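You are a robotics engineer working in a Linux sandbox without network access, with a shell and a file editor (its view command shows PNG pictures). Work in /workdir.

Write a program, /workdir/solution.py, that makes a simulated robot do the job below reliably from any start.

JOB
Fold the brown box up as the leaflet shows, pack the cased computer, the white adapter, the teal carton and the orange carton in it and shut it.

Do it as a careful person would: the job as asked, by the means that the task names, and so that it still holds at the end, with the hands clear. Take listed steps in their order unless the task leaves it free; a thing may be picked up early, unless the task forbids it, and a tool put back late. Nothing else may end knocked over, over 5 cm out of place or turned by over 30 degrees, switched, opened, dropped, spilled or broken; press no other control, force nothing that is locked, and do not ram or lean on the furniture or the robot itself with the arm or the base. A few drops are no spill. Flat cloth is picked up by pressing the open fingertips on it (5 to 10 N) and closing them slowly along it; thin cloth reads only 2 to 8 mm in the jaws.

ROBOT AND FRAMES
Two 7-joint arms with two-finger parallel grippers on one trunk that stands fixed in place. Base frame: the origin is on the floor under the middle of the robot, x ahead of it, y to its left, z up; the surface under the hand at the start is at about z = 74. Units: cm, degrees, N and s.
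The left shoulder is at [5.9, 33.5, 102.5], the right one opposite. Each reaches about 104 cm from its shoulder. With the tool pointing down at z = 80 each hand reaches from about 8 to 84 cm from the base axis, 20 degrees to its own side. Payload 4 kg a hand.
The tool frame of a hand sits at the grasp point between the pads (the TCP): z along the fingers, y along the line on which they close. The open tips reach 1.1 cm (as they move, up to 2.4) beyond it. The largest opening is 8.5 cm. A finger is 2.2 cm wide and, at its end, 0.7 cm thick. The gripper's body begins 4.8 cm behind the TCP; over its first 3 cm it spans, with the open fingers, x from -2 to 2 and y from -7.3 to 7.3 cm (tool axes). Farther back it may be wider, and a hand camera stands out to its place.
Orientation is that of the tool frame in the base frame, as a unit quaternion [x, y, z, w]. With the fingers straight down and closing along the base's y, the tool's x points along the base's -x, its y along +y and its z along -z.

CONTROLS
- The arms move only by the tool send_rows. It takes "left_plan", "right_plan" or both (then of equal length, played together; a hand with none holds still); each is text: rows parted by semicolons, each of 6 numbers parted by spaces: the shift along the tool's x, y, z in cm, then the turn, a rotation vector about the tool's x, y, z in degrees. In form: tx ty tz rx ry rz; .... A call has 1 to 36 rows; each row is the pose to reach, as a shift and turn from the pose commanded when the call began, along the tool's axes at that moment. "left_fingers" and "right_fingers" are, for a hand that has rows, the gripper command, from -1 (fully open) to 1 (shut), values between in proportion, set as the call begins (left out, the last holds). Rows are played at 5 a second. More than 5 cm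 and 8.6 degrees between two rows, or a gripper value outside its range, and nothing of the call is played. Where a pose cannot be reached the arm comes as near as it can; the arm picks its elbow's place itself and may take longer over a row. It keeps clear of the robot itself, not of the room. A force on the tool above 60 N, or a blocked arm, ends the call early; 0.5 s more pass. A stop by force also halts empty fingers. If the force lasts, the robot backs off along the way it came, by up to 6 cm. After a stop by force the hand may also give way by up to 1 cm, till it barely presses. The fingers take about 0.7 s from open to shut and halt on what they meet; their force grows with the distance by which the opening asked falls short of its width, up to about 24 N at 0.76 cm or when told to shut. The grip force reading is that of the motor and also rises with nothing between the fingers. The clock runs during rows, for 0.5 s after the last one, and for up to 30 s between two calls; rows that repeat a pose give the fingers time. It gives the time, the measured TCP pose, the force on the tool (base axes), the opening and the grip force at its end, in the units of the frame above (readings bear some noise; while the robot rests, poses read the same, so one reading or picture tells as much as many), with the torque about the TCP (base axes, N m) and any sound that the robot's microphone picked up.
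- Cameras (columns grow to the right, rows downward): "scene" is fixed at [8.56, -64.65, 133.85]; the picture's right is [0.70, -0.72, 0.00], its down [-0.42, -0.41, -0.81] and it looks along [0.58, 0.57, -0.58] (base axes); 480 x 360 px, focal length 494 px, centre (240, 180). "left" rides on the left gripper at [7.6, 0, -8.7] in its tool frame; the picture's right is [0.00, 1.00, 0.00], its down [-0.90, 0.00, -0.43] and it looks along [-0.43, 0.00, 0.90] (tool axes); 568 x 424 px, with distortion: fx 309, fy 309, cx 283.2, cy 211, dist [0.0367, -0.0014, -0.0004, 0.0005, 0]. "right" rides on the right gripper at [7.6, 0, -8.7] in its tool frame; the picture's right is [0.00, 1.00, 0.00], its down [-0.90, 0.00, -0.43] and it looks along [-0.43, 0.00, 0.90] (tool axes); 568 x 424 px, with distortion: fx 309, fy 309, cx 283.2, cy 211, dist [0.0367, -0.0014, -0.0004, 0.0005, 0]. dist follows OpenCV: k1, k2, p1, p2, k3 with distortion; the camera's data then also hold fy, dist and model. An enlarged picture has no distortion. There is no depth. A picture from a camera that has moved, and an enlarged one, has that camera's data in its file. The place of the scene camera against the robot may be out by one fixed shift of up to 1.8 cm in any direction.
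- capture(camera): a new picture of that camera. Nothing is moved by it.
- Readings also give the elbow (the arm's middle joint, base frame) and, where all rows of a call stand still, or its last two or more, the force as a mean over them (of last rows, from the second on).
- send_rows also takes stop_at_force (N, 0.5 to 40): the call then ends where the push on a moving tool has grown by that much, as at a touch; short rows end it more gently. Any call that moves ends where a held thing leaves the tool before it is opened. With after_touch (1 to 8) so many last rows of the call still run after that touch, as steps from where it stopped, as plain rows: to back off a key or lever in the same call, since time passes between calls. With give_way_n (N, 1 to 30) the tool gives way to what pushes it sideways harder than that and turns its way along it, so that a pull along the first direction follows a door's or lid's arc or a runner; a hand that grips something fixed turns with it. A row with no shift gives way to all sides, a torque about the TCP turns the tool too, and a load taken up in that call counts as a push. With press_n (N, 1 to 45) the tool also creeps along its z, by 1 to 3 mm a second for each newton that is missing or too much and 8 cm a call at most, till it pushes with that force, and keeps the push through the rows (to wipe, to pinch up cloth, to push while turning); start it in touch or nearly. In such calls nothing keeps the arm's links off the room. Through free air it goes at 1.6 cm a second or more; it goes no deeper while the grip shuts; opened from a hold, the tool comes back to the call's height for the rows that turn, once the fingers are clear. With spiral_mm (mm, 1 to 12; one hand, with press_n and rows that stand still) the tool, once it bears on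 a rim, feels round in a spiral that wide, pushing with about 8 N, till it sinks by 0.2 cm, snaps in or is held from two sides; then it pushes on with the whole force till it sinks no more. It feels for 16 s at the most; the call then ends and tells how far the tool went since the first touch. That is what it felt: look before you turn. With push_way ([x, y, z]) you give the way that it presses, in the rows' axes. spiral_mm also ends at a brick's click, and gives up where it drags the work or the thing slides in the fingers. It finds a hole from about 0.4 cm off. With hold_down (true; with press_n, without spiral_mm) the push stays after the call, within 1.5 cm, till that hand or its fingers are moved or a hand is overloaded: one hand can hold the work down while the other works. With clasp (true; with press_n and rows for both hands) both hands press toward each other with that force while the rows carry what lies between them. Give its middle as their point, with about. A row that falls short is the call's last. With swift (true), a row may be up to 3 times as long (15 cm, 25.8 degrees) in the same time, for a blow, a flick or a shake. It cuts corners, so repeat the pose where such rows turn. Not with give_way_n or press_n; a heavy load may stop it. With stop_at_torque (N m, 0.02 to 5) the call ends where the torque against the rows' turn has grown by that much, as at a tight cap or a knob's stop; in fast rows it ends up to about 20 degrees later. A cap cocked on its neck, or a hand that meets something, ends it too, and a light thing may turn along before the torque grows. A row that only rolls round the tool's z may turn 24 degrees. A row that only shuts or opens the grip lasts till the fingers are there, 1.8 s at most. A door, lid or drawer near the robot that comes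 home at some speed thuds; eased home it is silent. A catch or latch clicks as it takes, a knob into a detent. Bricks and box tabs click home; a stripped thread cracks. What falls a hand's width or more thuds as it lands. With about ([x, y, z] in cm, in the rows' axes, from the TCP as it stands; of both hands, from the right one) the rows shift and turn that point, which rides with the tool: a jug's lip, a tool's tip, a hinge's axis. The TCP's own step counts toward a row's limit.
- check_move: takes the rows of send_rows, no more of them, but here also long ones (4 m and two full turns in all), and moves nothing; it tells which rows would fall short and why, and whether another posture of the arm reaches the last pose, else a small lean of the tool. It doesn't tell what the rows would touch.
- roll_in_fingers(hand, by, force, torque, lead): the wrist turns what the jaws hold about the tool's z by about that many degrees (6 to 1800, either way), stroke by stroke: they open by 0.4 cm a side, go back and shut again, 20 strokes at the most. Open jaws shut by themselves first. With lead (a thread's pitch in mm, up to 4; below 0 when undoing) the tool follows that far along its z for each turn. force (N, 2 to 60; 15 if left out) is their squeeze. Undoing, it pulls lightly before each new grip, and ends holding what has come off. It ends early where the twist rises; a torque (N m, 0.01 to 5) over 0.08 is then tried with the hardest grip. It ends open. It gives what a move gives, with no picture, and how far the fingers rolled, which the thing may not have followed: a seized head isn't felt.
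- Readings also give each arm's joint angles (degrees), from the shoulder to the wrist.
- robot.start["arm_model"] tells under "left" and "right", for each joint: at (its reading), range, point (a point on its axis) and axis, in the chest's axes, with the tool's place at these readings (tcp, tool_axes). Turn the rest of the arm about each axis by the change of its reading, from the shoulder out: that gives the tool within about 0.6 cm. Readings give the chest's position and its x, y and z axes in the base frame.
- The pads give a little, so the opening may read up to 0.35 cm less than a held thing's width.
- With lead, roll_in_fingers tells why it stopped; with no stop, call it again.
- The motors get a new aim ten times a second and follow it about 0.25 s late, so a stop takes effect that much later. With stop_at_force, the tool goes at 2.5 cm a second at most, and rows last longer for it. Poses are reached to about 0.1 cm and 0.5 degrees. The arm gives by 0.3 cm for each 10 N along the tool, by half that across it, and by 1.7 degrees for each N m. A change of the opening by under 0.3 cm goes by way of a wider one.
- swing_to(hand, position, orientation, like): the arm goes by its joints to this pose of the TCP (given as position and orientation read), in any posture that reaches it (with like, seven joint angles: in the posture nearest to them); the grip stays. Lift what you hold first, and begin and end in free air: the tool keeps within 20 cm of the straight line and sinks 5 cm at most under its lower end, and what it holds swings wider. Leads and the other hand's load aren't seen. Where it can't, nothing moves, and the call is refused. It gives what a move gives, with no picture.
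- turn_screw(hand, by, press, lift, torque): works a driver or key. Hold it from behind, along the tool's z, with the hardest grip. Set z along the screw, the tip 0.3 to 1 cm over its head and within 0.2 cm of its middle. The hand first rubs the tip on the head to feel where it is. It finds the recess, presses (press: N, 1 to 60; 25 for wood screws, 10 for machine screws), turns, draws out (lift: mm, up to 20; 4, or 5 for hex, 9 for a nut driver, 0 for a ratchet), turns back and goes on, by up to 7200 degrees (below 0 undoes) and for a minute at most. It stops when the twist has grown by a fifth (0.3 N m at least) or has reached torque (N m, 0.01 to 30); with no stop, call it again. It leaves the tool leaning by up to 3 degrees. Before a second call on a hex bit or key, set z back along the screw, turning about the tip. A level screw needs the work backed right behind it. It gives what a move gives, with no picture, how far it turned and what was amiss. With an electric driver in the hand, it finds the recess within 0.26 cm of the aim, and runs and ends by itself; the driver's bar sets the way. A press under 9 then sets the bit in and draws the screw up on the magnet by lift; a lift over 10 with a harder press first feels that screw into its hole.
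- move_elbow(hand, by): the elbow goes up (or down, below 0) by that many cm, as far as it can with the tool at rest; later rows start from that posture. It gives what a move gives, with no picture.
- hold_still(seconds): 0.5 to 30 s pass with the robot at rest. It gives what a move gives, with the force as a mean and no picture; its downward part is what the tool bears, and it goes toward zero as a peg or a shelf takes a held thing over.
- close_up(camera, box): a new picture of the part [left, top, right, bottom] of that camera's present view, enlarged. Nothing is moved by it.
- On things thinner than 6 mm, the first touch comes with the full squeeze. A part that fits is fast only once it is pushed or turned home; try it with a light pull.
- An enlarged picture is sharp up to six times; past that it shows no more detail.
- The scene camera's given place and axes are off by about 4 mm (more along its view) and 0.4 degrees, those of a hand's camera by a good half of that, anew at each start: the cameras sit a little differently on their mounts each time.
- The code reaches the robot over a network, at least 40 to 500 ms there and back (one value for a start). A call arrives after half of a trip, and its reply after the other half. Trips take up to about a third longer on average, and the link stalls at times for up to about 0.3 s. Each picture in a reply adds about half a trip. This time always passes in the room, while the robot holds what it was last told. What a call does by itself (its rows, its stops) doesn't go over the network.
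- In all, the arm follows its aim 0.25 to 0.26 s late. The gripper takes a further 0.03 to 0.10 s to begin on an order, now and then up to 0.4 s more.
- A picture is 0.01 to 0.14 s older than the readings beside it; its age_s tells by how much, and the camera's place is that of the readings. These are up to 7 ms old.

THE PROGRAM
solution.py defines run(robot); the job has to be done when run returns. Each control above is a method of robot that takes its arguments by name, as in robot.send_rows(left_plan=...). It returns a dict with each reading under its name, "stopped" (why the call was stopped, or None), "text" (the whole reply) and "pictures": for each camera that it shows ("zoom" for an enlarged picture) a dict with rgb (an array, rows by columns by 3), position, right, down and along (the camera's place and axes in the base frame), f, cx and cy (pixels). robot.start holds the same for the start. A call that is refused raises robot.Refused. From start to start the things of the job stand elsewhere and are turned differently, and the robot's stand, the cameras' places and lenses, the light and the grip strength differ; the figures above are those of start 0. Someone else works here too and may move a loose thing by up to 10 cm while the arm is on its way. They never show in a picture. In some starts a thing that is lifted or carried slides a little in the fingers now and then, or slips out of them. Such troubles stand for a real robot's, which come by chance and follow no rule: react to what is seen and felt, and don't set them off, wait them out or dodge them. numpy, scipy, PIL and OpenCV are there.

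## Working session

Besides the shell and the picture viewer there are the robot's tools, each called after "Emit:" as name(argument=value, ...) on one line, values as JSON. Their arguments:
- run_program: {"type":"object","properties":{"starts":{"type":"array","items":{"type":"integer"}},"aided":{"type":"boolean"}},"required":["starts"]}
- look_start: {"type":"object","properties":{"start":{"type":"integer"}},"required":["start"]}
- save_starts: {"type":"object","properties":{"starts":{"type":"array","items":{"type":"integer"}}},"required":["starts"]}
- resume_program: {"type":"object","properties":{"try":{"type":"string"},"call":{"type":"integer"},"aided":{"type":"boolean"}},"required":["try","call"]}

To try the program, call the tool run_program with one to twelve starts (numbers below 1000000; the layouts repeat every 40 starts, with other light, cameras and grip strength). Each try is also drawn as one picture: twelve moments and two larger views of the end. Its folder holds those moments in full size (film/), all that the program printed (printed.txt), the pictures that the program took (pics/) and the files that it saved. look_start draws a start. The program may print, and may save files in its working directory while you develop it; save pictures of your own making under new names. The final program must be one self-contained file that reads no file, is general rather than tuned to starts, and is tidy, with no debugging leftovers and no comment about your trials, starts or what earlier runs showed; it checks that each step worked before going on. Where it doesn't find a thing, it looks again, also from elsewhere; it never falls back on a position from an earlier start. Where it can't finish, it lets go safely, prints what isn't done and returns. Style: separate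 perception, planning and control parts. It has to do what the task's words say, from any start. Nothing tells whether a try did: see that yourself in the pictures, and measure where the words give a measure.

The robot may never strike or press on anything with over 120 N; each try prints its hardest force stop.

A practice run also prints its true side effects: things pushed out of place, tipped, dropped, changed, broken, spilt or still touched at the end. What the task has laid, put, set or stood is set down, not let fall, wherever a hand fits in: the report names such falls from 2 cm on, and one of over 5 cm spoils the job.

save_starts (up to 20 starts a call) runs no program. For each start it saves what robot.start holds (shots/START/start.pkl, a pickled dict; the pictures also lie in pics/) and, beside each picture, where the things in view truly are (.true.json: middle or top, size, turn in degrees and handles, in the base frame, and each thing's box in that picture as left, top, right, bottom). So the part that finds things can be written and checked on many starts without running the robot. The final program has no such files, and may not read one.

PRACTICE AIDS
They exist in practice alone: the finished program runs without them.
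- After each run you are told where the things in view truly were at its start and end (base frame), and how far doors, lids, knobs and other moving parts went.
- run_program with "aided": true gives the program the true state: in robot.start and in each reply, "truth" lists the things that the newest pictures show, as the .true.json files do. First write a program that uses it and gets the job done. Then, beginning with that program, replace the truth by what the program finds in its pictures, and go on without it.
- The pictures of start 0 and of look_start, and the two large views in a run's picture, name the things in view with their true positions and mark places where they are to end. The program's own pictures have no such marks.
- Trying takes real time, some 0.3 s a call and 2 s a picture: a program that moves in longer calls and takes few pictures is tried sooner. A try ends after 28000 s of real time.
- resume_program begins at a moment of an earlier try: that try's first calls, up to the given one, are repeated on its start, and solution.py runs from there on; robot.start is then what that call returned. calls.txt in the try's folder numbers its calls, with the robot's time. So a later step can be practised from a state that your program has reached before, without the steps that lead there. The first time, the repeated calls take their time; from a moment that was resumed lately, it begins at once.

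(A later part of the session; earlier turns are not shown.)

```bash
cd /workdir && cat > dev/lib.py <<'EOF'
import numpy as np, cv2, time
from scipy.spatial.transform import Rotation as Rot
np.set_printoptions(precision=2, suppress=True, linewidth=200)
STD=('clock','position','orientation','ft_force','torque','opening','grasp_force','joint angles','elbow','z of','axes','mean force','pressing with','stops so far')
UP=np.array([0,0,1.]); TIP=2.4; HANDS=('left','right')
SHOULDER={'left':np.array([5.9,33.5,102.5]),'right':np.array([5.9,-33.5,102.5])}
def unit(v): v=np.asarray(v,float); return v/np.linalg.norm(v)
def rot(axis,deg): return Rot.from_rotvec(unit(axis)*np.radians(deg)).as_matrix()
def hd(deg): a=np.radians(deg); return np.array([np.cos(a),np.sin(a),0])
def sind(a): return np.sin(np.radians(a))
def cosd(a): return np.cos(np.radians(a))
def ori(cam,lean=0,toward=0):
    x=hd(cam); z=-UP; R=np.stack([x,np.cross(z,x),z],1)
    return rot(np.cross(UP,hd(toward)),lean)@R
class Box:
    def __init__(s,c,yaw,z=74.0): s.o=np.array([c[0],c[1],z],float); s.yaw=yaw; s.R=rot(UP,yaw)
    def p(s,v): return s.o+s.R@np.array(v,float)
    def pose(s,tip,R,off=(0,0,TIP)):
        R=s.R@R; return (s.p(tip)-R@np.array(off,float),R)
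    def loc(s,p): return s.R.T@(np.asarray(p)-s.o)
    def reach(s,h,tips,R,toward=None,limit=70.5):
        """R leaned as little as needed for hand h to reach all tips."""
        tips=np.atleast_2d(tips)
        if toward is None:
            d=s.loc(SHOULDER[h])-tips.mean(0); toward=np.degrees(np.arctan2(d[1],d[0]))
        for a in range(0,50):
            Q=rot(np.cross(UP,hd(toward)),a)@R
            if max(np.linalg.norm(s.p(t-Q[:,2]*33.4)-SHOULDER[h]) for t in tips)<limit: break
        if a: print('  lean',h,a,round(toward))
        return Q
def interp(a,b,t): 
    return (a[0]+(b[0]-a[0])*t, a[1]@Rot.from_rotvec(Rot.from_matrix(a[1].T@b[1]).as_rotvec()*t).as_matrix())
def ang(a,b): return np.degrees(Rot.from_matrix(a.T@b).magnitude())
def tip_of(w): return 1.1+np.sqrt(5.7**2-(3.75-(8.5-w)/2)**2)-np.sqrt(5.7**2-3.75**2)
def fcmd(w): return float(np.clip(1-2*w/8.5,-1,1))
def spheres(w):
    t=tip_of(w); w=w/2; S=[]
    for k in (1,-1): S+=[(0,k*(w+.2),t-1,1.15),(0,k*(w+.4),t-3,1.3),(0,k*(.8*w+1.4),t-5,2),(0,k*(.5*w+2.8),t-7,2.2),(0,k*(4.2+.2*w),-6.4,2.2),(6,k*2.5,-16,2.8)]
    S+=[(0,0,-7,3.9),(0,0,-10,4.2),(7.6,0,-9.6,3.2)]+[(0,0,z,4.7) for z in (-14,-18,-22,-26.5,-31)]
    return np.array(S)
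def gap(a,wa,b,wb):
    A,B=spheres(wa),spheres(wb)
    return (np.linalg.norm((A[:,:3]@a[1].T+a[0])[:,None]-(B[:,:3]@b[1].T+b[0])[None],axis=2)-A[:,3:]-B[:,3]).min()
class Rig:
    def __init__(s,robot):
        s.r=robot; s.last=robot.start; s.cmd={h:s.meas(h) for h in HANDS}; s.T={}; s.n=0; s.note(robot.start); s.box=None
    def meas(s,h): return (np.array(s.last[h+'_position'],float),Rot.from_quat(s.last[h+'_orientation']).as_matrix())
    def force(s,h): return np.array(s.last.get(h+'_mean force',s.last[h+'_ft_force']),float)
    def opening(s,h): return float(np.clip(s.last[h+'_opening'],0,8.5))
    def note(s,o):
        if 'left_position' in o: s.last=o
        t=o.get('truth')
        if t:
            if isinstance(t,dict): t=t.get('things',t)
            s.fresh=set()
            for x in t: s.T[x['name']]=x; s.fresh.add(x['name'])
        return o
    def call(s,name,**k):
        s.n+=1; o=s.note(getattr(s.r,name)(**k))
        if name in ('send_rows','hold_still','swing_to'):
            for l in o['text'].split('\n'):
                if not any(l.split(':')[0].endswith(w) for w in STD) and l!=o['stopped']: print('  MSG',s.n,l[:200])
        return o
    def sync(s,*hs):
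        for h in hs or HANDS: s.cmd[h]=s.meas(h)
    def swing(s,h,pose,like):
        s.call('swing_to',hand=h,position=[float(v) for v in pose[0]],orientation=[float(v) for v in Rot.from_matrix(pose[1]).as_quat()],like=like); s.cmd[h]=pose
    def go(s,left=None,right=None,step=4.5,turn=8.3,lf=None,rf=None,**k):
        P={h:(p if isinstance(p,list) else [p]) for h,p in (('left',left),('right',right)) if p is not None}
        n=max(len(p) for p in P.values()); rows={h:[] for h in P}; cur=dict(s.cmd)
        for i in range(n):
            tg={h:p[min(i,len(p)-1)] for h,p in P.items()}
            m=max(1,int(np.ceil(max(max(np.linalg.norm(tg[h][0]-cur[h][0])/step,ang(tg[h][1],cur[h][1])/turn) for h in P))))
            for h in P: rows[h]+=[interp(cur[h],tg[h],(j+1)/m) for j in range(m)]; cur[h]=tg[h]
        N=len(next(iter(rows.values())))
        c=min(gap(*[v for h in HANDS for v in (rows[h][i] if h in rows else s.meas(h),s.opening(h))]) for i in range(N))
        if c<1: print('  HAND GAP',s.n+1,round(c,1))
        if c<-1: raise RuntimeError('hands would meet')
        for a in range(0,N,36):
            kw=dict(k)
            for h in P:
                p0,R0=s.cmd[h]
                kw[h+'_plan']='; '.join(' '.join(f'{v:.3f}' for v in np.r_[R0.T@(p-p0),np.degrees(Rot.from_matrix(R0.T@R).as_rotvec())]) for p,R in rows[h][a:a+36])
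                f=lf if h=='left' else rf
                if f is not None: kw[h+'_fingers']=f
            o=s.call('send_rows',**kw)
            if o['stopped'] or 'out of reach' in o['text']:
                if 'stop_at_force' not in k: print('  STOP',s.n,str(o['stopped'])[:90])
                s.sync(*P); return False
            for h in P: s.cmd[h]=rows[h][a:a+36][-1]
        return True
    def move(s,h,poses,fingers=None,**k): return s.go(**{h:poses,h[0]+'f':fingers},**k)
    def tip(s,h,off=(0,0,TIP)):
        p,R=s.meas(h); return s.box.loc(p+R@np.array(off))
    def push(s,h): return s.box.R.T@s.force(h)
    def tbox(s):
        b=s.T['brown box']; s.box=Box(b['centre'],b['yaw']); return s.box
    def angles(s):
        ab={'right side':'RS','left side':'LS','right front ear':'RFE','left front ear':'LFE','right back ear':'RBE','left back ear':'LBE','front wall':'FW','wall top':'WT','inner wall':'IW','back wall':'BW','lid':'LID','right lid wing':'RW','left lid wing':'LW','lid flap':'LF'}
        s.seen=getattr(s,'seen',{}); o=[]
        for k,v in ab.items():
            if 'brown box '+k in s.fresh:
                a=s.T['brown box '+k]['now']
                if abs(a-s.seen.get(v,0))>1.4: o.append(f'{v}{a:.0f}'); s.seen[v]=a
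        b=s.T.get('brown box'); t=f"box{b['centre']} {b['yaw']} t{b['tilt']}" if b else ''
        if t!=s.seen.get('box'): o.append(t); s.seen['box']=t
        return ' '.join(o)
    def show(s,t,h,off=(0,0,TIP)): print(f'[{s.n}]',t,np.round(s.tip(h,off),1),np.round(s.push(h),1),s.angles())
EOF
cat > dev/st.py <<'EOF'
LIKE={'left':[-8,21,-27,90,10,71,-21],'right':[-6,34,-43,82,23,73,-39]}
WORLD=Box((0,0),180)
def home(g):
    for h,y in (('left',20),('right',-22)):
        g.swing(h,WORLD.pose((-45,-y,30),ori(180,20,0)),LIKE[h])
def press(g,h,at,R,n):
    """Hold the card down at a point with the shut fingertips."""
    g.move(h,[g.box.pose((*at,5),R),g.box.pose((*at,1.0),R)],1)
    way=unit(-UP+0.45*(g.cmd[h][1][:,2]+UP))
    g.move(h,[g.cmd[h]]*7,press_n=n,hold_down=True,push_way=list(g.cmd[h][1].T@way)); g.sync(h); g.tbox(); g.show('hold',h)
def lift(g,h,z=8):
    g.sync(h); p,R=g.cmd[h]; g.move(h,[(p+UP*1.0,R),(p+UP*(z-g.tip(h)[2]),R)])
def drag(g,path):
    B=g.box; A={'left':(0,-5,0.27),'right':(0,14,0.27)}; O={'left':ori(200,25,-70),'right':ori(180,10,70)}
    def at(F,dz,h): return (F.pose(np.add(A[h],(0,0,dz)),O[h])[0],path[-1].R@O[h]) if 0 else F.pose(np.add(A[h],(0,0,dz)),O[h])
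    g.go(**{h:[at(B,z,h) for z in (8,1.5,0.5,0,-0.1,-0.1)] for h in HANDS},lf=1,rf=1); g.show('drag','left'); g.show('drag','right')
    g.go(**{h:[at(F,-0.1,h) for F in path] for h in HANDS},step=1.5,turn=3); g.box=path[-1]; g.show('drag','left'); g.show('drag','right')
    g.go(**{h:[at(g.box,z,h) for z in (0.7,8)] for h in HANDS}); g.tbox()
def scoop(g,h,H,U,L,R,force,top=45):
    """Catch the edge of a flat flap on the finger's narrow side and carry it up; gives the path maker."""
    H=np.array(H,float); U=np.array(U,float); off=np.array([-1.1*np.sign(R[:,0]@U),0,TIP]); V=np.cross(UP,U); B=g.box
    def at(u,z,v=0): return B.pose(H+U*u+UP*z+V*v,R,off)
    u=L-force/16
    g.move(h,[at(L+1,7),at(L+1,1),at(L+1,0.2),at(L+0.8,-0.05),at(L,-0.05),at((L+u)/2,-0.05),at(u,-0.05),at(u,-0.05)],1)
    for _ in range(3):
        f=g.push(h)@U; g.show('push',h,off)
        if f>0.85*force: break
        u-=min((force-f)/12,0.8); g.move(h,[at(u,-0.05)]*2)
    edge=(g.tip(h,off)-H)@U; squeeze=edge-u; H+=U*(edge-L)
    g.move(h,[at(L*cosd(a)-squeeze*(1-a/110),0.97*L*sind(a)) for a in np.arange(5,top+1,5)]); g.show('scoop',h,off)
    return at,off
def arc(r,a): return (r*cosd(a)+0.135*sind(a),0.135+r*sind(a)-0.135*cosd(a))
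def side(g,s):
    R=g.box.reach('right',[(15.9*s,-2,0)],ori(180),0,71.3)
    g.move('right',g.box.pose((15.9*s,-2,8),R))
    at,off=scoop(g,'right',(9.65*s,-2,0),(s,0,0),4.12,R,16)
    g.move('right',[at(u,2.85) for u in (1.8,1.2,0.6,0.1)]+[at(*arc(3,a),s*v) for a,v in ((100,1.5),(110,3),(120,4),(128,5),(134,5),(138,5),(138,5))]); g.show('over','right',off)
    g.call('hold_still',seconds=7); g.show('dwell','right',off)
    g.move('right',[at(*arc(3.3,110),5*s),at(1.5,5,5*s),at(2,8,5*s)]); g.show('rel','right',off); g.tbox()
def ear(g,s,f,th=76,top=170,dwell=3):
    B=g.box; h='right'; R=B.reach(h,[(12*s,10*f,2)],ori(90))
    U=np.array([s*cosd(th),0,sind(th)]); N=np.array([-s*sind(th),0,cosd(th)]); Y=np.array([0,f,0.]); H=np.array([9.65*s,7.1*f,0.135])
    def at(e,v=3.2,u=2.6,z=2.0):
        d=cosd(e)*Y+sind(e)*N; n=sind(e)*Y-cosd(e)*N
        c=H+u*U+v*d+n*(0.135+0.75*abs(n[0])+1.1*abs(n[1])); return B.pose((c[0],c[1],z),R)
    g.move(h,[at(-20,z=6.5),at(-20)]+[at(e) for e in (0,15,30,45,60,75,90,90)]); g.show('ear90',h)
    g.move(h,[at(e) for e in np.linspace(105,top,6)]+[at(top)]*int(dwell*5)); g.show('ear top',h)
    g.move(h,[at(top-25),at(top-50,z=4),at(top-50,z=6.5)]); g.show('ear rel',h); g.tbox()
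EOF
cat > dev/e.py <<'EOF'
def run(robot):
    g=Rig(robot); B=g.tbox(); far=B.o[0]>60
    home(g); B=g.tbox()
    drag(g,[Box((61,-29) if far else (47,-23),180)])
    RL=g.box.reach('left',[(0,-2,0)],ori(-90,28,-90))
    g.go(right=g.box.pose((15.9,4,8),ori(180)))
    press(g,'left',(0,-2),RL,38)
    side(g,1)
    g.move('right',[g.box.pose((x,y,8),ori(180)) for x,y in ((12,12),(-12,12))])
    side(g,-1)
    lift(g,'left'); press(g,'left',(0,-14),RL,25)
    for s,f in ((-1,1),(1,1),(1,-1),(-1,-1)): ear(g,s,f)
    print(g.last['left_joint angles'],g.last['right_joint angles'],g.last['clock'])
EOF
cat dev/lib.py dev/st.py dev/e.py > solution.py
```

```text
(no output)
```

Emit:
run_program(starts=[27,36], aided=true)

```text
start 27: the program ran to its end; ended at 123 s after 40 calls; force stops 1, the hardest at 60 N; side effects: kit box inner is still touched; picture: runs/014_start27/film.png
truly, at the start (base frame, cm): brown box middle [50.8, -18.1, 74.1], turned 177.0 degrees; cased computer middle [45.3, 10.6, 75.3], turned 16.0 degrees; brown box inside top [50.8, -18.3, 74.3], turned 177.0 degrees; white adapter middle [73.0, 17.8, 75.2], turned 124.0 degrees; teal carton middle [61.2, 8.2, 75.2], turned 102.0 degrees; orange carton middle [51.7, 2.2, 75.1], turned 65.0 degrees; brown box back wall middle [50.3, -27.6, 74.1], turned to -0.0 degrees (shut 90.0, open 0.0); brown box right back ear middle [38.6, -26.9, 74.1], turned to 0.0 degrees (shut 90.0, open 0.0); brown box lid middle [49.8, -36.5, 74.1], turned to 0.0 degrees (shut 90.0, open 0.0); brown box right side middle [39.1, -17.5, 74.1], turned to 0.0 degrees (shut 90.0, open 0.0); brown box right lid wing middle [39.0, -36.2, 74.1], turned to 0.0 degrees (shut 90.0, open 0.0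); brown box left back ear middle [62.0, -28.2, 74.1], turned to 0.0 degrees (shut 90.0, open 0.0); brown box left side middle [62.5, -18.8, 74.1], turned to 0.0 degrees (shut 90.0, open 0.0); brown box left lid wing middle [60.5, -37.4, 74.1], turned to 0.0 degrees (shut 90.0, open 0.0); brown box front wall middle [51.4, -8.7, 74.1], turned to -0.0 degrees (shut 90.0, open 0.0); brown box lid flap middle [49.3, -45.0, 74.1], turned to 0.0 degrees (shut 90.0, open 0.0)
truly, at the end (base frame, cm): brown box middle [46.6, -23.3, 74.2], turned -180.0 degrees; cased computer middle [45.3, 10.6, 75.3], turned 16.0 degrees; brown box inside top [46.6, -23.4, 74.3], turned -180.0 degrees; white adapter middle [73.0, 17.8, 75.2], turned 124.0 degrees; teal carton middle [61.2, 8.2, 75.2], turned 102.0 degrees; orange carton middle [51.7, 2.2, 75.1], turned 65.0 degrees; brown box inner wall middle [46.6, -9.1, 74.1], turned to 0.2 degrees (shut 90.0, open 0.0); brown box wall top middle [46.6, -11.4, 74.1], turned to -0.2 degrees (shut 90.0, open 0.0); brown box front wall middle [46.6, -13.8, 74.1], turned to -0.0 degrees (shut 90.0, open 0.0); brown box left front ear middle [58.3, -13.6, 74.2], turned to 0.0 degrees (shut 90.0, open 0.0); brown box left side middle [58.3, -23.3, 74.2], turned to 1.1 degrees (shut 90.0, open 0.0); brown box right front ear middle [34.9, -13.6, 74.2], turned to 0.1 degrees (shut 90.0, open 0.0); brown box left back ear middle [58.3, -32.7, 74.2], turned to 0.5 degrees (shut 90.0, open 0.0); brown box right side middle [34.9, -23.3, 74.2], turned to 0.1 degrees (shut 90.0, open 0.0); brown box back wall middle [46.6, -32.8, 74.1], turned to 0.0 degrees (shut 90.0, open 0.0); brown box right back ear middle [34.9, -32.7, 74.2], turned to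 0.4 degrees (shut 90.0, open 0.0)
truly, parts that move: brown box back wall turns from 90 (shut) to 0 (open) degrees: -0 at the start, -0 to 0.1 on the way, 0 at the end; brown box right back ear turns from 90 (shut) to 0 (open) degrees: 0 at the start, 0 to 0.5 on the way, 0.4 at the end; brown box lid turns from 90 (shut) to 0 (open) degrees: 0 at the start, 0 to 0 on the way, -0 at the end; brown box right side turns from 90 (shut) to 0 (open) degrees: 0 at the start, 0 to 0.1 on the way, 0.1 at the end; brown box right lid wing turns from 90 (shut) to 0 (open) degrees: 0 at the start, 0 to 0.2 on the way, 0.2 at the end; brown box left back ear turns from 90 (shut) to 0 (open) degrees: 0 at the start, 0 to 0.5 on the way, 0.5 at the end; brown box left side turns from 90 (shut) to 0 (open) degrees: 0 at the start, 0 to 3.1 on the way, 1.1 at the end; brown box left lid wing turns from 90 (shut) to 0 (open) degrees: 0 at the start, 0 to 0.4 on the way, 0.4 at the end
[3] drag [ 0.  -4.9  0.4] [1.8 0.7 4.4] box[50.9, -18.2, 74.1] 177.0 t0
[3] drag [ 0.1 14.   0.3] [ 0.3 -0.2  3.6] 
[4] drag [-0.1 -5.1  0.4] [-1.4 -2.3  4.8] box[48.5, -21.8, 74.1] 179.0 t0
[4] drag [-0.1 13.8  0.3] [-2.  -1.7  7.5] 
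[8] hold [-0.  -1.8  0.7] [ 4.3 -8.  23.8] box[48.7, -22.3, 74.1] 179.0 t0
  HAND GAP 10 0.2
[10] push [13.5 -1.8 -0. ] [12.  -1.2  4.1] box[48.9, -22.5, 74.1] 179.0 t0
  HAND GAP 11 0.1
[11] push [13.5 -1.8 -0. ] [17.1  1.3  7.7] 
  HAND GAP 12 0.4
[12] scoop [11.7 -2.   2.8] [-0.8 -0.2 -0.2] box[49.3, -22.7, 74.1] 178.0 t0
  HAND GAP 13 -0.3
[13] over [7.3 3.  2.3] [-0.5 -0.6 -0.1] 
[14] dwell [7.3 3.  2.3] [-0.1  0.1 -0. ] 
[15] rel [11.4  3.   8. ] [-0.4  0.4  0.9] 
[18] push [-13.6  -1.8   0.2] [-13.1  -1.2  -0.8] LS3 box[49.2, -22.8, 74.1] 178.0 t0
  STOP 19 stopped in row 2 (left hand): the force on the tool passed its limit at 60 N (the readings
[19] push [-13.6  -1.7   0.2] [ 0.  -0.2  0.1] LS1 box[49.0, -22.9, 74.1] 178.0 t0
[20] push [-11.7  -2.1  -0. ] [-1.4  1.9  0.5] box[47.3, -23.0, 74.1] 180.0 t0
[22] scoop [-9.7 -2.2  2.8] [ 0.8  0.1 -1. ] box[46.5, -23.0, 74.1] -180.0 t0
  HAND GAP 23 0.2
[23] over [-4.6  2.9  2.4] [-0.5  0.9  0.3] 
[24] dwell [-4.6  2.9  2.4] [-0.   0.1 -0. ] 
[25] rel [-8.8  2.7  8.1] [-0.2  0.2  0.5] 
[28] hold [ -0.  -13.9   0.8] [ 2.8 -6.6 18.8] box[46.6, -23.2, 74.2] -180.0 t0
[29] ear90 [-7.   8.1  2.3] [ 0.1 -0.2  0. ] 
[30] ear top [-8.6  3.9  2.1] [0.  0.1 0. ] 
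[31] ear rel [-6.8  6.6  6.7] [-0.2  0.1 -0.6] box[46.6, -23.3, 74.2] -180.0 t0
[32] ear90 [7.3 8.1 2.3] [-0.3  0.6 -0.4] 
[33] ear top [8.9 4.  2.3] [ 0.1  0.  -0. ] 
[34] ear rel [7.1 6.5 6.9] [-0.  -0.5 -0.5] 
[35] ear90 [ 7.4 -8.5  2.2] [ 0.3 -0.8  0.1] 
[36] ear top [ 8.9 -4.5  2.3] [ 0.1  0.  -0. ] 
[37] ear rel [ 7.  -7.   6.8] [0.1 0.4 0.1] 
[38] ear90 [-7.1 -8.6  2.2] [0.9 0.3 0.5] 
[39] ear top [-8.6 -4.4  2. ] [-0.2 -0.1  0. ] 
[40] ear rel [-6.9 -6.9  6.6] [0.2 0.2 0.4] 
[16.6, 52.0, -26.6, 98.4, -10.3, 17.3, -111.2] [11.6, 40.7, -12.1, 91.3, 10.4, 49.3, -117.9] 122.5

start 36: the program ran to its end; ended at 124 s after 38 calls; force stops 0; side effects: kit box inner is still touched; picture: runs/014_start36/film.png
truly, at the start (base frame, cm): brown box middle [65.1, -24.5, 74.1], turned -159.0 degrees; cased computer middle [68.8, 8.2, 75.3], turned -158.0 degrees; brown box inside top [65.2, -24.6, 74.3], turned -159.0 degrees; white adapter middle [56.5, 14.4, 75.2], turned -108.0 degrees; teal carton middle [78.9, -3.5, 75.2], turned 66.0 degrees; orange carton middle [69.4, -2.2, 75.1], turned 103.0 degrees; brown box right side middle [54.2, -28.7, 74.1], turned to 0.0 degrees (shut 90.0, open 0.0); brown box right front ear middle [50.7, -19.7, 74.1], turned to 0.0 degrees (shut 90.0, open 0.0); brown box right back ear middle [57.6, -37.5, 74.1], turned to 0.0 degrees (shut 90.0, open 0.0); brown box inner wall middle [60.0, -11.2, 74.1], turned to 0.0 degrees (shut 90.0, open 0.0); brown box wall top middle [60.9, -13.4, 74.1], turned to -0.0 degrees (shut 90.0, open 0.0); brown box right lid wing middle [61.8, -45.8, 74.1], turned to 0.0 degrees (shut 90.0, open 0.0); brown box front wall middle [61.7, -15.6, 74.1], turned to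 -0.0 degrees (shut 90.0, open 0.0); brown box back wall middle [68.5, -33.3, 74.1], turned to -0.0 degrees (shut 90.0, open 0.0); brown box left front ear middle [72.6, -11.3, 74.1], turned to 0.0 degrees (shut 90.0, open 0.0); brown box lid middle [71.7, -41.7, 74.1], turned to 0.0 degrees (shut 90.0, open 0.0)
truly, at the end (base frame, cm): brown box middle [62.8, -29.2, 74.2], turned -169.0 degrees; cased computer middle [68.8, 8.2, 75.3], turned -158.0 degrees; brown box inside top [62.8, -29.3, 74.3], turned -169.0 degrees; white adapter middle [56.5, 14.4, 75.2], turned -108.0 degrees; teal carton middle [78.9, -3.5, 75.2], turned 66.0 degrees; orange carton middle [69.4, -2.2, 75.1], turned 103.0 degrees; brown box inner wall middle [60.2, -15.2, 74.1], turned to 0.2 degrees (shut 90.0, open 0.0); brown box wall top middle [60.6, -17.5, 74.1], turned to -0.2 degrees (shut 90.0, open 0.0); brown box front wall middle [61.0, -19.8, 74.1], turned to -0.0 degrees (shut 90.0, open 0.0); brown box left front ear middle [72.5, -17.5, 74.3], turned to 0.0 degrees (shut 90.0, open 0.0); brown box right front ear middle [53.7, -24.0, 77.0], turned to 96.4 degrees (shut 90.0, open 0.0); brown box left side middle [74.3, -27.0, 74.3], turned to 4.1 degrees (shut 90.0, open 0.0); brown box right side middle [52.6, -31.1, 76.1], turned to 68.7 degrees (shut 90.0, open 0.0); brown box left back ear middle [76.0, -36.2, 74.3], turned to 0.5 degrees (shut 90.0, open 0.0); brown box back wall middle [64.6, -38.5, 74.1], turned to 0.0 degrees (shut 90.0, open 0.0); brown box right back ear middle [56.0, -37.4, 76.9], turned to 96.2 degrees (shut 90.0, open 0.0)
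truly, parts that move: brown box right side turns from 90 (shut) to 0 (open) degrees: 0 at the start, 0 to 134.2 on the way, 68.7 at the end; brown box right front ear turns from 90 (shut) to 0 (open) degrees: 0 at the start, -0.2 to 169.6 on the way, 96.4 at the end; brown box right back ear turns from 90 (shut) to 0 (open) degrees: 0 at the start, -0.2 to 169.6 on the way, 96.2 at the end; brown box inner wall turns from 90 (shut) to 0 (open) degrees: 0 at the start, 0 to 0.2 on the way, 0.2 at the end; brown box wall top turns from 90 (shut) to 0 (open) degrees: -0 at the start, -0.2 to -0 on the way, -0.2 at the end; brown box right lid wing turns from 90 (shut) to 0 (open) degrees: 0 at the start, 0 to 0.3 on the way, 0.3 at the end; brown box front wall turns from 90 (shut) to 0 (open) degrees: -0 at the start, -0.1 to 0.2 on the way, -0 at the end; brown box back wall turns from 90 (shut) to 0 (open) degrees: -0 at the start, -0 to 0.1 on the way, 0 at the end
[3] drag [ 0.1 -4.9  0.4] [-0.   0.4  2.5] box[65.1, -24.5, 74.1] -159.0 t0
[3] drag [-0.  14.   0.4] [-0.4  0.1  3.3] 
[4] drag [-0.1 -5.   0.4] [-0.7 -1.   5.9] box[62.2, -28.1, 74.1] -169.0 t0
[4] drag [-0.  13.9  0.4] [-1.9 -0.9  3.6] 
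[8] hold [-0.  -1.9  0.7] [ 3.5 -7.6 22.4] box[62.8, -28.9, 74.1] -169.0 t0
  HAND GAP 10 0.4
[10] push [13.4 -1.8 -0.1] [10.1  0.6  3.1] box[63.1, -29.1, 74.1] -170.0 t0
  HAND GAP 11 0.2
[11] push [13.2 -1.8 -0.1] [12.9  0.1  2.4] box[63.4, -29.2, 74.1] -170.0 t0
  HAND GAP 12 0.2
[12] push [13.1 -1.8 -0.1] [16.   1.7  3.4] box[63.5, -29.2, 74.1] -170.0 t0
  HAND GAP 13 0.5
[13] scoop [12.  -1.8  2.7] [10.2  1.4  4.4] RS44
  HAND GAP 14 -0.2
[14] over [7.1 2.9 2.3] [ 3.8 -1.4  3.6] RS134
[15] dwell [7.  2.9 2.3] [ 3.  -1.   2.8] box[63.5, -29.2, 74.1] -169.0 t0
[16] rel [11.1  3.1  8.3] [ 0.1  0.5 -0.2] RS79
  lean right 4 0
[19] push [-13.6  -1.8   0.3] [-14.2   0.   -0.1] LS4 box[63.4, -29.4, 74.1] -170.0 t0
[20] scoop [-11.8  -1.9   2.8] [-0.   0.3  0.7] box[63.3, -29.4, 74.1] -170.0 t0
[21] over [-7.3  3.   2.2] [ 0.6 -0.1 -0.2] 
[22] dwell [-7.3  3.   2.2] [ 0. -0.  0.] 
[23] rel [-11.4   2.8   8.1] [-0.1  1.1 -0.6] 
[26] hold [ -0.2 -14.    0.7] [ 2.7 -0.7 27.3] box[62.8, -29.2, 74.2] -169.0 t0
  lean right 1 -14
[27] ear90 [-7.3  8.4  2. ] [0.5 0.6 0.1] 
[28] ear top [-8.8  4.2  2. ] [-0.  -0.1 -0. ] 
[29] ear rel [-6.9  6.6  6.4] [-1.5 -0.1 -0.4] 
[30] ear90 [7.2 8.4 2. ] [0.4 1.1 1.1] RS90 RBE87
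[31] ear top [8.7 4.1 1.9] [-0.4 -0.1  0.2] RS68 RBE170
[32] ear rel [6.7 6.8 6.5] [-0.2  0.1  0. ] RBE97
[33] ear90 [ 7.2 -8.3  2. ] [ 0.1 -2.6  0.8] RS90 RFE93 box[62.8, -29.2, 74.1] -169.0 t0
[34] ear top [ 8.7 -4.2  2. ] [-0.4 -0.   0.3] RS69 RFE170
[35] ear rel [ 6.9 -6.7  6.5] [-0.4 -0.5  0.1] RFE97
[36] ear90 [-7.3 -8.3  2.1] [-0.9 -0.4  0.3] box[62.8, -29.2, 74.2] -169.0 t0
[37] ear top [-8.7 -4.1  2. ] [ 0.1 -0.1 -0.1] 
[38] ear rel [-6.9 -6.9  6.4] [-0.4  0.4 -0.8] 
[21.5, 63.5, -24.5, 65.3, 1.1, 35.8, -130.1] [1.7, 57.4, -22.1, 57.9, 20.1, 67.9, -100.8] 123.9
```

```bash
cd /workdir; for d in 006_start11 007_start11 007_start30 008_start30 009_start30; do echo == $d; cut -c1-150 runs/$d/printed.txt | grep -v MSG | head -22; done; ls runs/014_start27; sed -n 17,20p runs/014_start27/calls.txt | cut -c1-300
```

```text
== 006_start11
variant 1
[3] hold L tip[-0.09 -3.97  0.37] e[-0.09  0.03  0.56] F[ 1.4 -1.8  9. ] R tip[11.24  3.97  0.69] e[-0.01 -0.03 -0.01] F[-0.1  0.3 -0.5]  box[55.3, -1
lean0 push0.4 z0 0.05 [13.57  4.1   0.01] [3.08 1.33 0.9 ]  box[55.4, -17.3, 74.1] 174.0 t0
   dz0.3 [13.48  4.08  0.19] [ 1.83  1.7  -0.5 ] RS2 box[55.5, -17.3, 74.1] 174.0 t0
   dz0.8 [13.27  3.96  0.85] [-0.24 -0.63  0.7 ] RS1 box[55.5, -17.3, 74.1] 174.0 t0
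   rel RS1 box[55.5, -17.3, 74.1] 174.0 t0
lean0 push0.8 z0 0.05 [13.24  4.14  0.01] [4.75 0.7  0.2 ]  box[55.9, -17.3, 74.1] 175.0 t0
   dz0.3 [13.21  4.16  0.26] [ 4.41  1.07 -0.6 ] RS4 box[55.9, -17.3, 74.1] 175.0 t0
   dz0.8 [12.87  4.03  0.84] [ 0.33 -0.27  0.3 ]  box[55.9, -17.3, 74.1] 176.0 t0
   rel  box[55.9, -17.3, 74.1] 176.0 t0
lean6 push0.5 z0 0.09 [13.46  3.98  0.27] [3.16 0.62 3.9 ]  box[55.9, -17.3, 74.1] 176.0 t0
   dz0.3 [13.25  4.04  0.41] [-0.41  0.17  0.8 ]  box[55.9, -17.3, 74.1] 176.0 t0
   dz0.8 [13.21  4.05  0.89] [-0.11  0.19  0.  ]  box[55.9, -17.3, 74.1] 176.0 t0
   rel  box[55.9, -17.3, 74.1] 176.0 t0
lean-10 push0.5 z0 1.75 [13.28  3.98  1.76] [0.8  0.06 2.5 ]  box[55.9, -17.3, 74.1] 176.0 t0
   dz0.3 [13.26  3.9   2.04] [-0.4  -0.03 -0.1 ]  box[55.9, -17.3, 74.1] 176.0 t0
   dz0.8 [13.23  3.97  2.49] [ 0.15  0.71 -0.1 ]  box[55.9, -17.3, 74.1] 176.0 t0
   rel  box[55.8, -17.3, 74.1] 175.0 t0
== 007_start11
variant 1
[3] hold L tip[-2.46 -7.64  1.28] e[ 2.63 -7.6   1.89] F[-0.1  0.7 -0.8] R tip[10.67 -0.16  3.64] e[ 0.35 -0.15  3.76] F[ 0.  -1.1  0. ]  box[55.3, -1
z0 2.842767585244733
push [13.25  0.98  6.56] [-0.45  0.46 -0.2 ]  box[55.3, -17.2, 74.1] 174.0 t0
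0.6 [13.17  0.94  7.2 ] [0.47 0.35 0.5 ]  box[55.3, -17.2, 74.1] 174.0 t0
1.4 [12.9   0.75  7.94] [-0.07 -0.31  0.3 ]  box[55.3, -17.2, 74.1] 174.0 t0
2.3 [12.27  0.42  8.7 ] [ 2.93 -0.09 -0.8 ]  box[55.3, -17.2, 74.1] 174.0 t0
x11 [11.76  0.14  9.17] [ 7.71  0.31 -4.2 ]  box[55.3, -17.2, 74.1] 174.0 t0
   rel [13.16  0.88  9.53] [0.24 0.63 0.7 ]  box[55.3, -17.2, 74.1] 174.0 t0
x9.8 [10.99 -0.31  9.4 ] [17.05  3.3   3.2 ]  box[55.3, -17.2, 74.1] 174.0 t0
   rel [13.26  0.77  9.49] [-0.03 -0.71  0.9 ]  box[55.3, -17.2, 74.1] 174.0 t0
later [13.26  0.78  9.49] [-0.56  0.54  0.9 ]  box[55.3, -17.2, 74.1] 174.0 t0
[13] end L tip[-2.46 -7.66  1.34] e[ 2.63 -7.61  1.95] F[ 0.7 -0.6  0. ] R tip[ 9.28 -0.83  8.34] e[ 0.56 -0.82  3.71] F[-0.6  0.5  0.9]  box[55.3, -1
== 007_start30
variant 2
[3] hold L tip[-4.13 -4.05  0.46] e[ 0.9  -4.03  1.06] F[-0.3 -0.4  0.4] R tip[14.69  0.47  1.02] e[-1.    0.47  0.77] F[-0.9  0.2 -0.3]  box[54.9, -1
  STOP 4 stopped in row 11 (right hand): the force on the tool changed by as much as was asked; the commanded pose now lies on the row's line, as far 
z0 0.44440894536771625
push [13.17 -0.06  0.46] [-0.38  0.33 -0.2 ]  box[54.9, -13.9, 74.2] -176.0 t0
0.6 [13.12 -0.08  1.01] [ 0.21  0.09 -0.3 ]  box[54.9, -13.9, 74.2] -176.0 t0
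1.4 [12.78 -0.11  1.79] [0.71 0.15 0.3 ]  box[54.9, -13.9, 74.2] -176.0 t0
2.3 [11.86 -0.07  2.7 ] [-0.58  0.24 -0.6 ]  box[54.9, -13.9, 74.2] -176.0 t0
x11 [11.   -0.07  3.29] [ 0.39 -0.13  0.1 ]  box[54.9, -13.9, 74.2] -176.0 t0
   rel [12.98 -0.03  3.33] [0.01 0.1  0.2 ]  box[54.9, -13.9, 74.2] -176.0 t0
x9.8 [ 9.86 -0.02  3.36] [-0.12 -0.29  0.5 ]  box[54.9, -13.9, 74.2] -176.0 t0
   rel [13.01 -0.01  3.35] [-0.21 -0.19 -0.5 ]  box[54.9, -13.9, 74.2] -176.0 t0
x9 [ 9.05 -0.06  3.24] [0.69 1.25 0.5 ]  box[54.9, -13.9, 74.2] -176.0 t0
   rel [13.05  0.01  3.32] [-0.13 -0.39 -0.1 ]  box[54.9, -13.9, 74.2] -176.0 t0
x8 [7.98 0.02 3.37] [ 0.1  -0.01 -0.1 ]  box[54.9, -13.9, 74.2] -176.0 t0
   rel [13.05 -0.04  3.33] [-0.24  0.82 -0.9 ]  box[54.9, -13.9, 74.2] -176.0 t0
x7.2 [ 7.21 -0.04  3.23] [ 0.6  -0.04  0.2 ]  box[54.9, -13.9, 74.2] -176.0 t0
   rel [13.01 -0.    3.38] [ 0.88 -0.36  0.5 ]  box[54.9, -13.9, 74.2] -176.0 t0
later [13.01 -0.01  3.36] [0.31 0.18 0.2 ]  box[54.9, -13.9, 74.2] -176.0 t0
[19] end L tip[-4.14 -4.03  0.51] e[ 0.89 -4.01  1.11] F[-1.3  0.7 -0.2] R tip[14.11 -0.01  2.62] e[-0.01 -0.01  0.03] F[0.3 0.2 0.2]  box[54.9, -13.9
== 008_start30
variant 1
[3] hold L tip[-3.22  0.18  0.53] e[0. 0. 0.] F[ 6.8 -6.6 30.3] R tip[15.74 -0.01  0.24] e[ 0.04 -0.02 -0.01] F[-0.8  0.2  0. ]  box[55.1, -14.1, 74.1
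  STOP 4 stopped in row 8 (right hand): the force on the tool changed by as much as was asked; the 
z0 0.18985909150045585
push [13.44 -0.02  0.14] [6.72 0.03 3.6 ]  box[55.4, -14.1, 74.1] -176.0 t0
0.6 [13.41  0.03  0.6 ] [ 3.75 -0.86 -1.6 ] RS6 box[55.4, -14.1, 74.1] -176.0 t0
1.4 [12.7   0.    1.48] [-1.77 -0.98  0.8 ]  box[55.5, -14.2, 74.1] -176.0 t0
2.3 [11.78  0.03  2.43] [-0.52 -0.26 -0.1 ]  box[55.5, -14.2, 74.1] -176.0 t0
x11 [10.98  0.01  2.98] [-0.07  0.41 -0.3 ]  box[55.5, -14.2, 74.1] -176.0 t0
   rel [12.96 -0.01  2.99] [ 0.3  -0.02 -0.5 ]  box[55.5, -14.2, 74.1] -176.0 t0
x9.8 [9.76 0.05 3.  ] [-0.31 -0.08  0.8 ]  box[55.5, -14.2, 74.1] -176.0 t0
   rel [12.96  0.01  3.04] [-0.57 -0.96 -0.4 ]  box[55.5, -14.2, 74.1] -176.0 t0
x9 [8.97 0.1  3.02] [ 0.09 -0.11  0.4 ]  box[55.6, -14.2, 74.1] -176.0 t0
   rel [12.93  0.05  3.04] [ 0.09 -0.11  0.1 ]  box[55.6, -14.2, 74.1] -176.0 t0
x8 [7.95 0.07 2.96] [ 0.83 -1.06 -0.5 ]  box[55.6, -14.2, 74.1] -176.0 t0
   rel [13.02  0.06  2.99] [-0.23 -0.39 -0.6 ]  box[55.6, -14.2, 74.1] -176.0 t0
x7.2 [7.17 0.01 2.99] [-0.47  0.43  0.3 ]  box[55.6, -14.2, 74.1] -176.0 t0
   rel [12.98  0.04  3.  ] [ 0.72  0.25 -0.2 ]  box[55.6, -14.2, 74.1] -176.0 t0
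later [12.99  0.04  2.99] [ 0.28 -0.32  0.2 ]  box[55.6, -14.2, 74.1] -176.0 t0
[19] end L tip[-3.46  0.16  0.49] e[-0.4   0.18 -0.04] F[ 1.7 -3.9 28.3] R tip[14.09  0.03  2.24] e[-0.01  0.05 -0.1 ] F[ 0.3 -0.3  0.2]  box[55.6, -1
== 009_start30
variant 1
push [11.09  0.94  1.42] [0.06 0.9  0.3 ]  box[54.9, -13.9, 74.1] -176.0 t0
[2]  L tip[-9.5  -9.18  2.46] e[ 4.72 -9.19  2.46] F[-0.4 -0.4  0.7] R tip[12.19  0.92  1.42] e[-2.02  0.92  1.42] F[0.1 0.9 0.3]  box[54.9, -13.9, 74
1.1 [10.86  0.91  2.58] [-0.18  0.31 -0.4 ]  box[54.9, -13.9, 74.1] -176.0 t0
2 [10.16  0.89  3.47] [ 0.62  0.26 -0.1 ]  box[54.9, -13.9, 74.1] -176.0 t0
x11 [9.01 0.93 4.29] [-0.19  0.11  0.3 ]  box[54.9, -13.9, 74.1] -176.0 t0
   rel [10.99  0.97  4.28] [ 0.39 -0.23  0.3 ]  box[54.9, -13.9, 74.1] -176.0 t0
x9.8 [7.82 0.95 4.31] [ 0.54 -0.84  0.1 ]  box[54.9, -13.9, 74.1] -176.0 t0
   rel [10.97  0.92  4.3 ] [-0.4   0.03 -0.1 ]  box[54.9, -13.9, 74.1] -176.0 t0
x9 [7.01 0.91 4.33] [ 0.3  -0.02 -0.5 ]  box[54.9, -13.9, 74.1] -176.0 t0
   rel [11.02  0.9   4.32] [-0.3   0.02  0.6 ]  box[54.9, -13.9, 74.1] -176.0 t0
x8 [5.98 0.97 4.34] [0.02 0.3  0.1 ]  box[54.9, -13.9, 74.1] -176.0 t0
   rel [11.01  0.89  4.36] [ 0.1  -0.01 -0.1 ]  box[54.9, -13.9, 74.1] -176.0 t0
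x7.2 [5.13 0.94 4.33] [ 0.94  0.54 -0.5 ]  box[54.9, -13.9, 74.1] -176.0 t0
   rel [10.94  0.96  4.37] [-0.14  0.81 -0.5 ]  box[54.9, -13.9, 74.1] -176.0 t0
later [10.93  0.96  4.36] [ 0.17 -0.41 -0.7 ]  box[54.9, -13.9, 74.1] -176.0 t0
[15] end L tip[-9.36 -9.13  5.33] e[ 4.76 -9.14  2.43] F[-0.5  0.4  0.3] R tip[12.03  0.94  4.36] e[-2.07  0.94  1.46] F[ 0.2 -0.4 -0.7]  box[54.9, -1
calls.txt
film
film.png
pics
printed.txt
solution.py
17 58.4 s send_rows
18 60.8 s send_rows
19 61.8 s send_rows
20 63.6 s send_rows
```

```bash
cd /workdir && cat > dev/e.py <<'EOF'
def padscoop(g,h,H,U,L,R,force,w,top=45,sink=0.15,steps=(5,10,20,30,45)):
    H=np.array(H,float); U=np.array(U,float); off=np.array([0,np.sign(R[:,1]@U)*w/2,tip_of(w)]); V=np.cross(UP,U); B=g.box
    def at(u,z,v=0): return B.pose(H+U*u+UP*z+V*v,R,off)
    u=L-force/18
    g.move(h,[at(L+1,7),at(L+1,1),at(L+1,0.2),at(L+0.8,-sink),at(L,-sink),at((L+u)/2,-sink),at(u,-sink),at(u,-sink)],fcmd(w)); g.show('push',h,off)
    edge=(g.tip(h,off)-H)@U; squeeze=edge-u; H+=U*(edge-L)
    for a in steps:
        g.move(h,[at(L*cosd(a)-squeeze,0.97*L*sind(a))]); g.show(f' a{a}',h,off)
        if a>8 and g.push(h)@U<1.5: break
    g.move(h,[at(L+1,L*sind(a)),at(L+1,7)]); g.show('rel',h,off)
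def run(robot):
    g=Rig(robot); B=g.tbox()
    home(g); B=g.tbox()
    RL=g.box.reach('left',[(0,-2,0)],ori(-90,28,-90))
    press(g,'left',(0,-2),RL,38); B=g.box
    for name,w,R in (('shut vert',0,ori(180)),('shut x8',0,ori(180,8,0)),('shut x25',0,ori(180,25,0)),('shut y8',0,ori(180,8,90)),('open vert',8.5,ori(180)),('open x20',8.5,ori(180,20,0))):
        off=(0,0,tip_of(w))
        g.move('right',[B.pose((0,17,3),R,off),B.pose((0,17,3),R,off),B.pose((0,17,1.1),R,off)],fcmd(w))
        p,Q=g.cmd['right']; g.move('right',[(p-UP*1.2,Q)],stop_at_force=3); g.sync('right'); z=g.tip('right',off)[2]
        p,Q=g.cmd['right']; p=p-UP*0.25; g.move('right',[(p,Q)]+[(p+B.R@np.array([0,y,0]),Q) for y in (0.5,1,1.5,2)]); f=g.push('right')
        print(name,'z',round(z,2),f,'mu',round(np.hypot(*f[:2])/f[2],2),g.angles()); lift(g,'right',3)
    g.tbox(); g.move('right',g.box.pose((12,8,8),ori(90)))
    padscoop(g,'right',(9.65,0.5,0),(1,0,0),4.12,ori(90,4,0),10,6.5)
    g.tbox(); g.move('right',[g.box.pose((x,10,8),ori(90)) for x in (12,-12)])
    padscoop(g,'right',(-9.65,0.5,0),(-1,0,0),4.12,ori(90,4,180),10,6.5,sink=0.25)
    lift(g,'left')
EOF
cat dev/lib.py dev/st.py dev/e.py > solution.py
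```

```text
(no output)
```

Emit:
run_program(starts=[11], aided=true)

```text
start 11: the program ran to its end; ended at 81 s after 39 calls; force stops 1, the hardest at 60 N; side effects: none; picture: runs/015_start11/film.png
truly, at the start (base frame, cm): brown box middle [55.3, -17.2, 74.1], turned 174.0 degrees; cased computer middle [43.0, 9.2, 75.3], turned 68.0 degrees; brown box inside top [55.3, -17.4, 74.3], turned 174.0 degrees; white adapter middle [58.7, 18.8, 75.2], turned -29.0 degrees; teal carton middle [43.0, 20.7, 75.2], turned -31.0 degrees; orange carton middle [55.3, 5.0, 75.1], turned -87.0 degrees; brown box right side middle [43.6, -16.0, 74.1], turned to 0.0 degrees (shut 90.0, open 0.0); brown box inner wall middle [56.7, -3.1, 74.1], turned to 0.0 degrees (shut 90.0, open 0.0); brown box right back ear middle [42.7, -25.4, 74.1], turned to 0.0 degrees (shut 90.0, open 0.0); brown box right front ear middle [44.6, -6.4, 74.1], turned to 0.0 degrees (shut 90.0, open 0.0); brown box wall top middle [56.5, -5.4, 74.1], turned to -0.0 degrees (shut 90.0, open 0.0); brown box back wall middle [54.3, -26.6, 74.1], turned to -0.0 degrees (shut 90.0, open 0.0); brown box front wall middle [56.3, -7.8, 74.1], turned to -0.0 degrees (shut 90.0, open 0.0); brown box right lid wing middle [42.6, -34.7, 74.1], turned to 0.0 degrees (shut 90.0, open 0.0); brown box lid middle [53.4, -35.5, 74.1], turned to 0.0 degrees (shut 90.0, open 0.0); white spacer middle [58.2, 47.0, 75.1], turned -90.0 degrees
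truly, at the end (base frame, cm): brown box middle [55.1, -23.5, 74.2], turned 174.0 degrees; cased computer middle [43.0, 9.2, 75.3], turned 68.0 degrees; brown box inside top [55.1, -23.6, 74.3], turned 174.0 degrees; white adapter middle [58.7, 18.8, 75.2], turned -29.0 degrees; teal carton middle [43.0, 20.7, 75.2], turned -31.0 degrees; orange carton middle [55.3, 5.0, 75.1], turned -87.0 degrees; brown box left side middle [66.8, -24.7, 74.2], turned to 0.1 degrees (shut 90.0, open 0.0); brown box front wall middle [56.1, -14.0, 74.1], turned to 0.0 degrees (shut 90.0, open 0.0); brown box wall top middle [56.4, -11.7, 74.2], turned to 0.0 degrees (shut 90.0, open 0.0); brown box inner wall middle [56.6, -9.3, 74.2], turned to -0.0 degrees (shut 90.0, open 0.0); brown box left back ear middle [65.8, -34.1, 74.2], turned to 0.1 degrees (shut 90.0, open 0.0); brown box left front ear middle [67.8, -15.1, 74.2], turned to 0.0 degrees (shut 90.0, open 0.0); brown box right front ear middle [44.5, -12.6, 74.2], turned to 0.0 degrees (shut 90.0, open 0.0); brown box back wall middle [54.1, -32.9, 74.2], turned to -0.0 degrees (shut 90.0, open 0.0); brown box right side middle [43.5, -22.2, 74.2], turned to 0.1 degrees (shut 90.0, open 0.0); brown box left lid wing middle [63.8, -43.2, 74.2], turned to 0.2 degrees (shut 90.0, open 0.0)
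truly, parts that move: brown box right side turns from 90 (shut) to 0 (open) degrees: 0 at the start, 0 to 0.1 on the way, 0.1 at the end; brown box inner wall turns from 90 (shut) to 0 (open) degrees: 0 at the start, 0 to 0 on the way, -0 at the end; brown box right back ear turns from 90 (shut) to 0 (open) degrees: 0 at the start, 0 to 0.1 on the way, 0.1 at the end; brown box right front ear turns from 90 (shut) to 0 (open) degrees: 0 at the start, 0 to 0 on the way, 0 at the end; brown box wall top turns from 90 (shut) to 0 (open) degrees: -0 at the start, -0 to -0 on the way, 0 at the end; brown box back wall turns from 90 (shut) to 0 (open) degrees: -0 at the start, -0 to -0 on the way, -0 at the end; brown box front wall turns from 90 (shut) to 0 (open) degrees: -0 at the start, -0 to 0.1 on the way, 0 at the end; brown box right lid wing turns from 90 (shut) to 0 (open) degrees: 0 at the start, 0 to 0.2 on the way, 0.2 at the end
  STOP 4 stopped in row 7 (left hand): the force on the tool passed its limit at 60 N (the readings
[4] hold [-0.4 -1.8  0.8] [ 3.9 -5.8 18.5] box[55.6, -17.7, 74.1] 174.0 t0
shut vert z 0.19 [ 1.08 -2.6   5.  ] mu 0.56 box[55.6, -18.6, 74.1] 174.0 t0
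shut x8 z 0.35 [-0.03 -3.52  5.9 ] mu 0.6 box[55.5, -19.6, 74.2] 174.0 t0
shut x25 z 0.68 [-0.94 -1.61  3.7 ] mu 0.5 box[55.5, -20.5, 74.2] 174.0 t0
shut y8 z 0.25 [ 0.36 -2.48  4.  ] mu 0.63 box[55.5, -21.6, 74.2] 174.0 t0
open vert z 0.26 [ 0.14 -1.29  4.7 ] mu 0.28 box[55.5, -22.3, 74.1] 174.0 t0
open x20 z 0.66 [ 0.07 -2.61  3.3 ] mu 0.79 box[55.4, -23.3, 74.2] 174.0 t0
[30] push [13.7  0.6 -0.1] [ 4.7 -0.4  8.8] box[55.4, -23.4, 74.1] 174.0 t0
[31]  a5 [13.3  0.6  0.1] [0.1 0.6 0. ] box[55.8, -23.5, 74.1] 174.0 t0
[32]  a10 [13.3  0.7  0.4] [-0.3 -1.1  0.2] 
[33] rel [14.6  0.7  6.8] [ 0.3 -0.5  0.4] box[55.8, -23.5, 74.2] 174.0 t0
[35] push [-13.5   0.7  -0.1] [-3.8 -0.5  5.8] box[55.7, -23.5, 74.1] 174.0 t0
[36]  a5 [-13.2   0.8  -0. ] [-0.4 -1.1  0.1] box[55.3, -23.5, 74.2] 174.0 t0
[37]  a10 [-13.1   0.7   0.3] [-0.3 -0.2 -0.4] box[55.1, -23.5, 74.2] 174.0 t0
[38] rel [-14.5   0.6   6.5] [-0.3 -1.  -0.5]
```

```bash
cd /workdir && python3 - <<'EOF'
s=open('dev/st.py').read()
a=s.index('def press('); b=s.index('def lift(')
s=s[:a]+'''def press(g,h,at,R,n,z0=0.27):
    """Hold the card down at a point with the shut fingertips."""
    B=g.box; z=z0+1.1*abs(R[2,0])+0.65*abs(R[2,1])
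    g.move(h,[B.pose((*at,5),R),B.pose((*at,z+0.5),R)]+[B.pose((*at,z-d*n/28),R) for d in (0,0.3,0.6,0.8,0.8,0.8)],1); z-=0.8*n/28
    for _ in range(4):
        f=g.push(h)[2]; g.show('hold',h)
        if f>0.9*n: break
        z-=min((n-f)/24,0.8); g.move(h,[B.pose((*at,z),R)]*3)
    g.tbox()
'''+s[b:]
open('dev/st.py','w').write(s)
s=open('dev/e.py').read()
s=s.replace("p=p-UP*0.25;","p=p-UP*0.45;").replace("; f=g.push('right')\n","; f=g.push('right'); fl=g.push('left')\n").replace(",2),g.angles())",",2),fl,g.angles())")
s=s.replace("g.show('push',h,off)\n","g.show('push',h,off); g.show('  holder','left')\n")
s=s.replace("[(p+B.R@np.array([0,y,0]),Q) for y in (0.5,1,1.5,2)]","[(p+B.R@np.array([0,y,0]),Q) for y in (0.5,1,1.5,2,2.5,3)]")
open('dev/e.py','w').write(s)
EOF
cat dev/lib.py dev/st.py dev/e.py > solution.py
```

```text
(no output)
```

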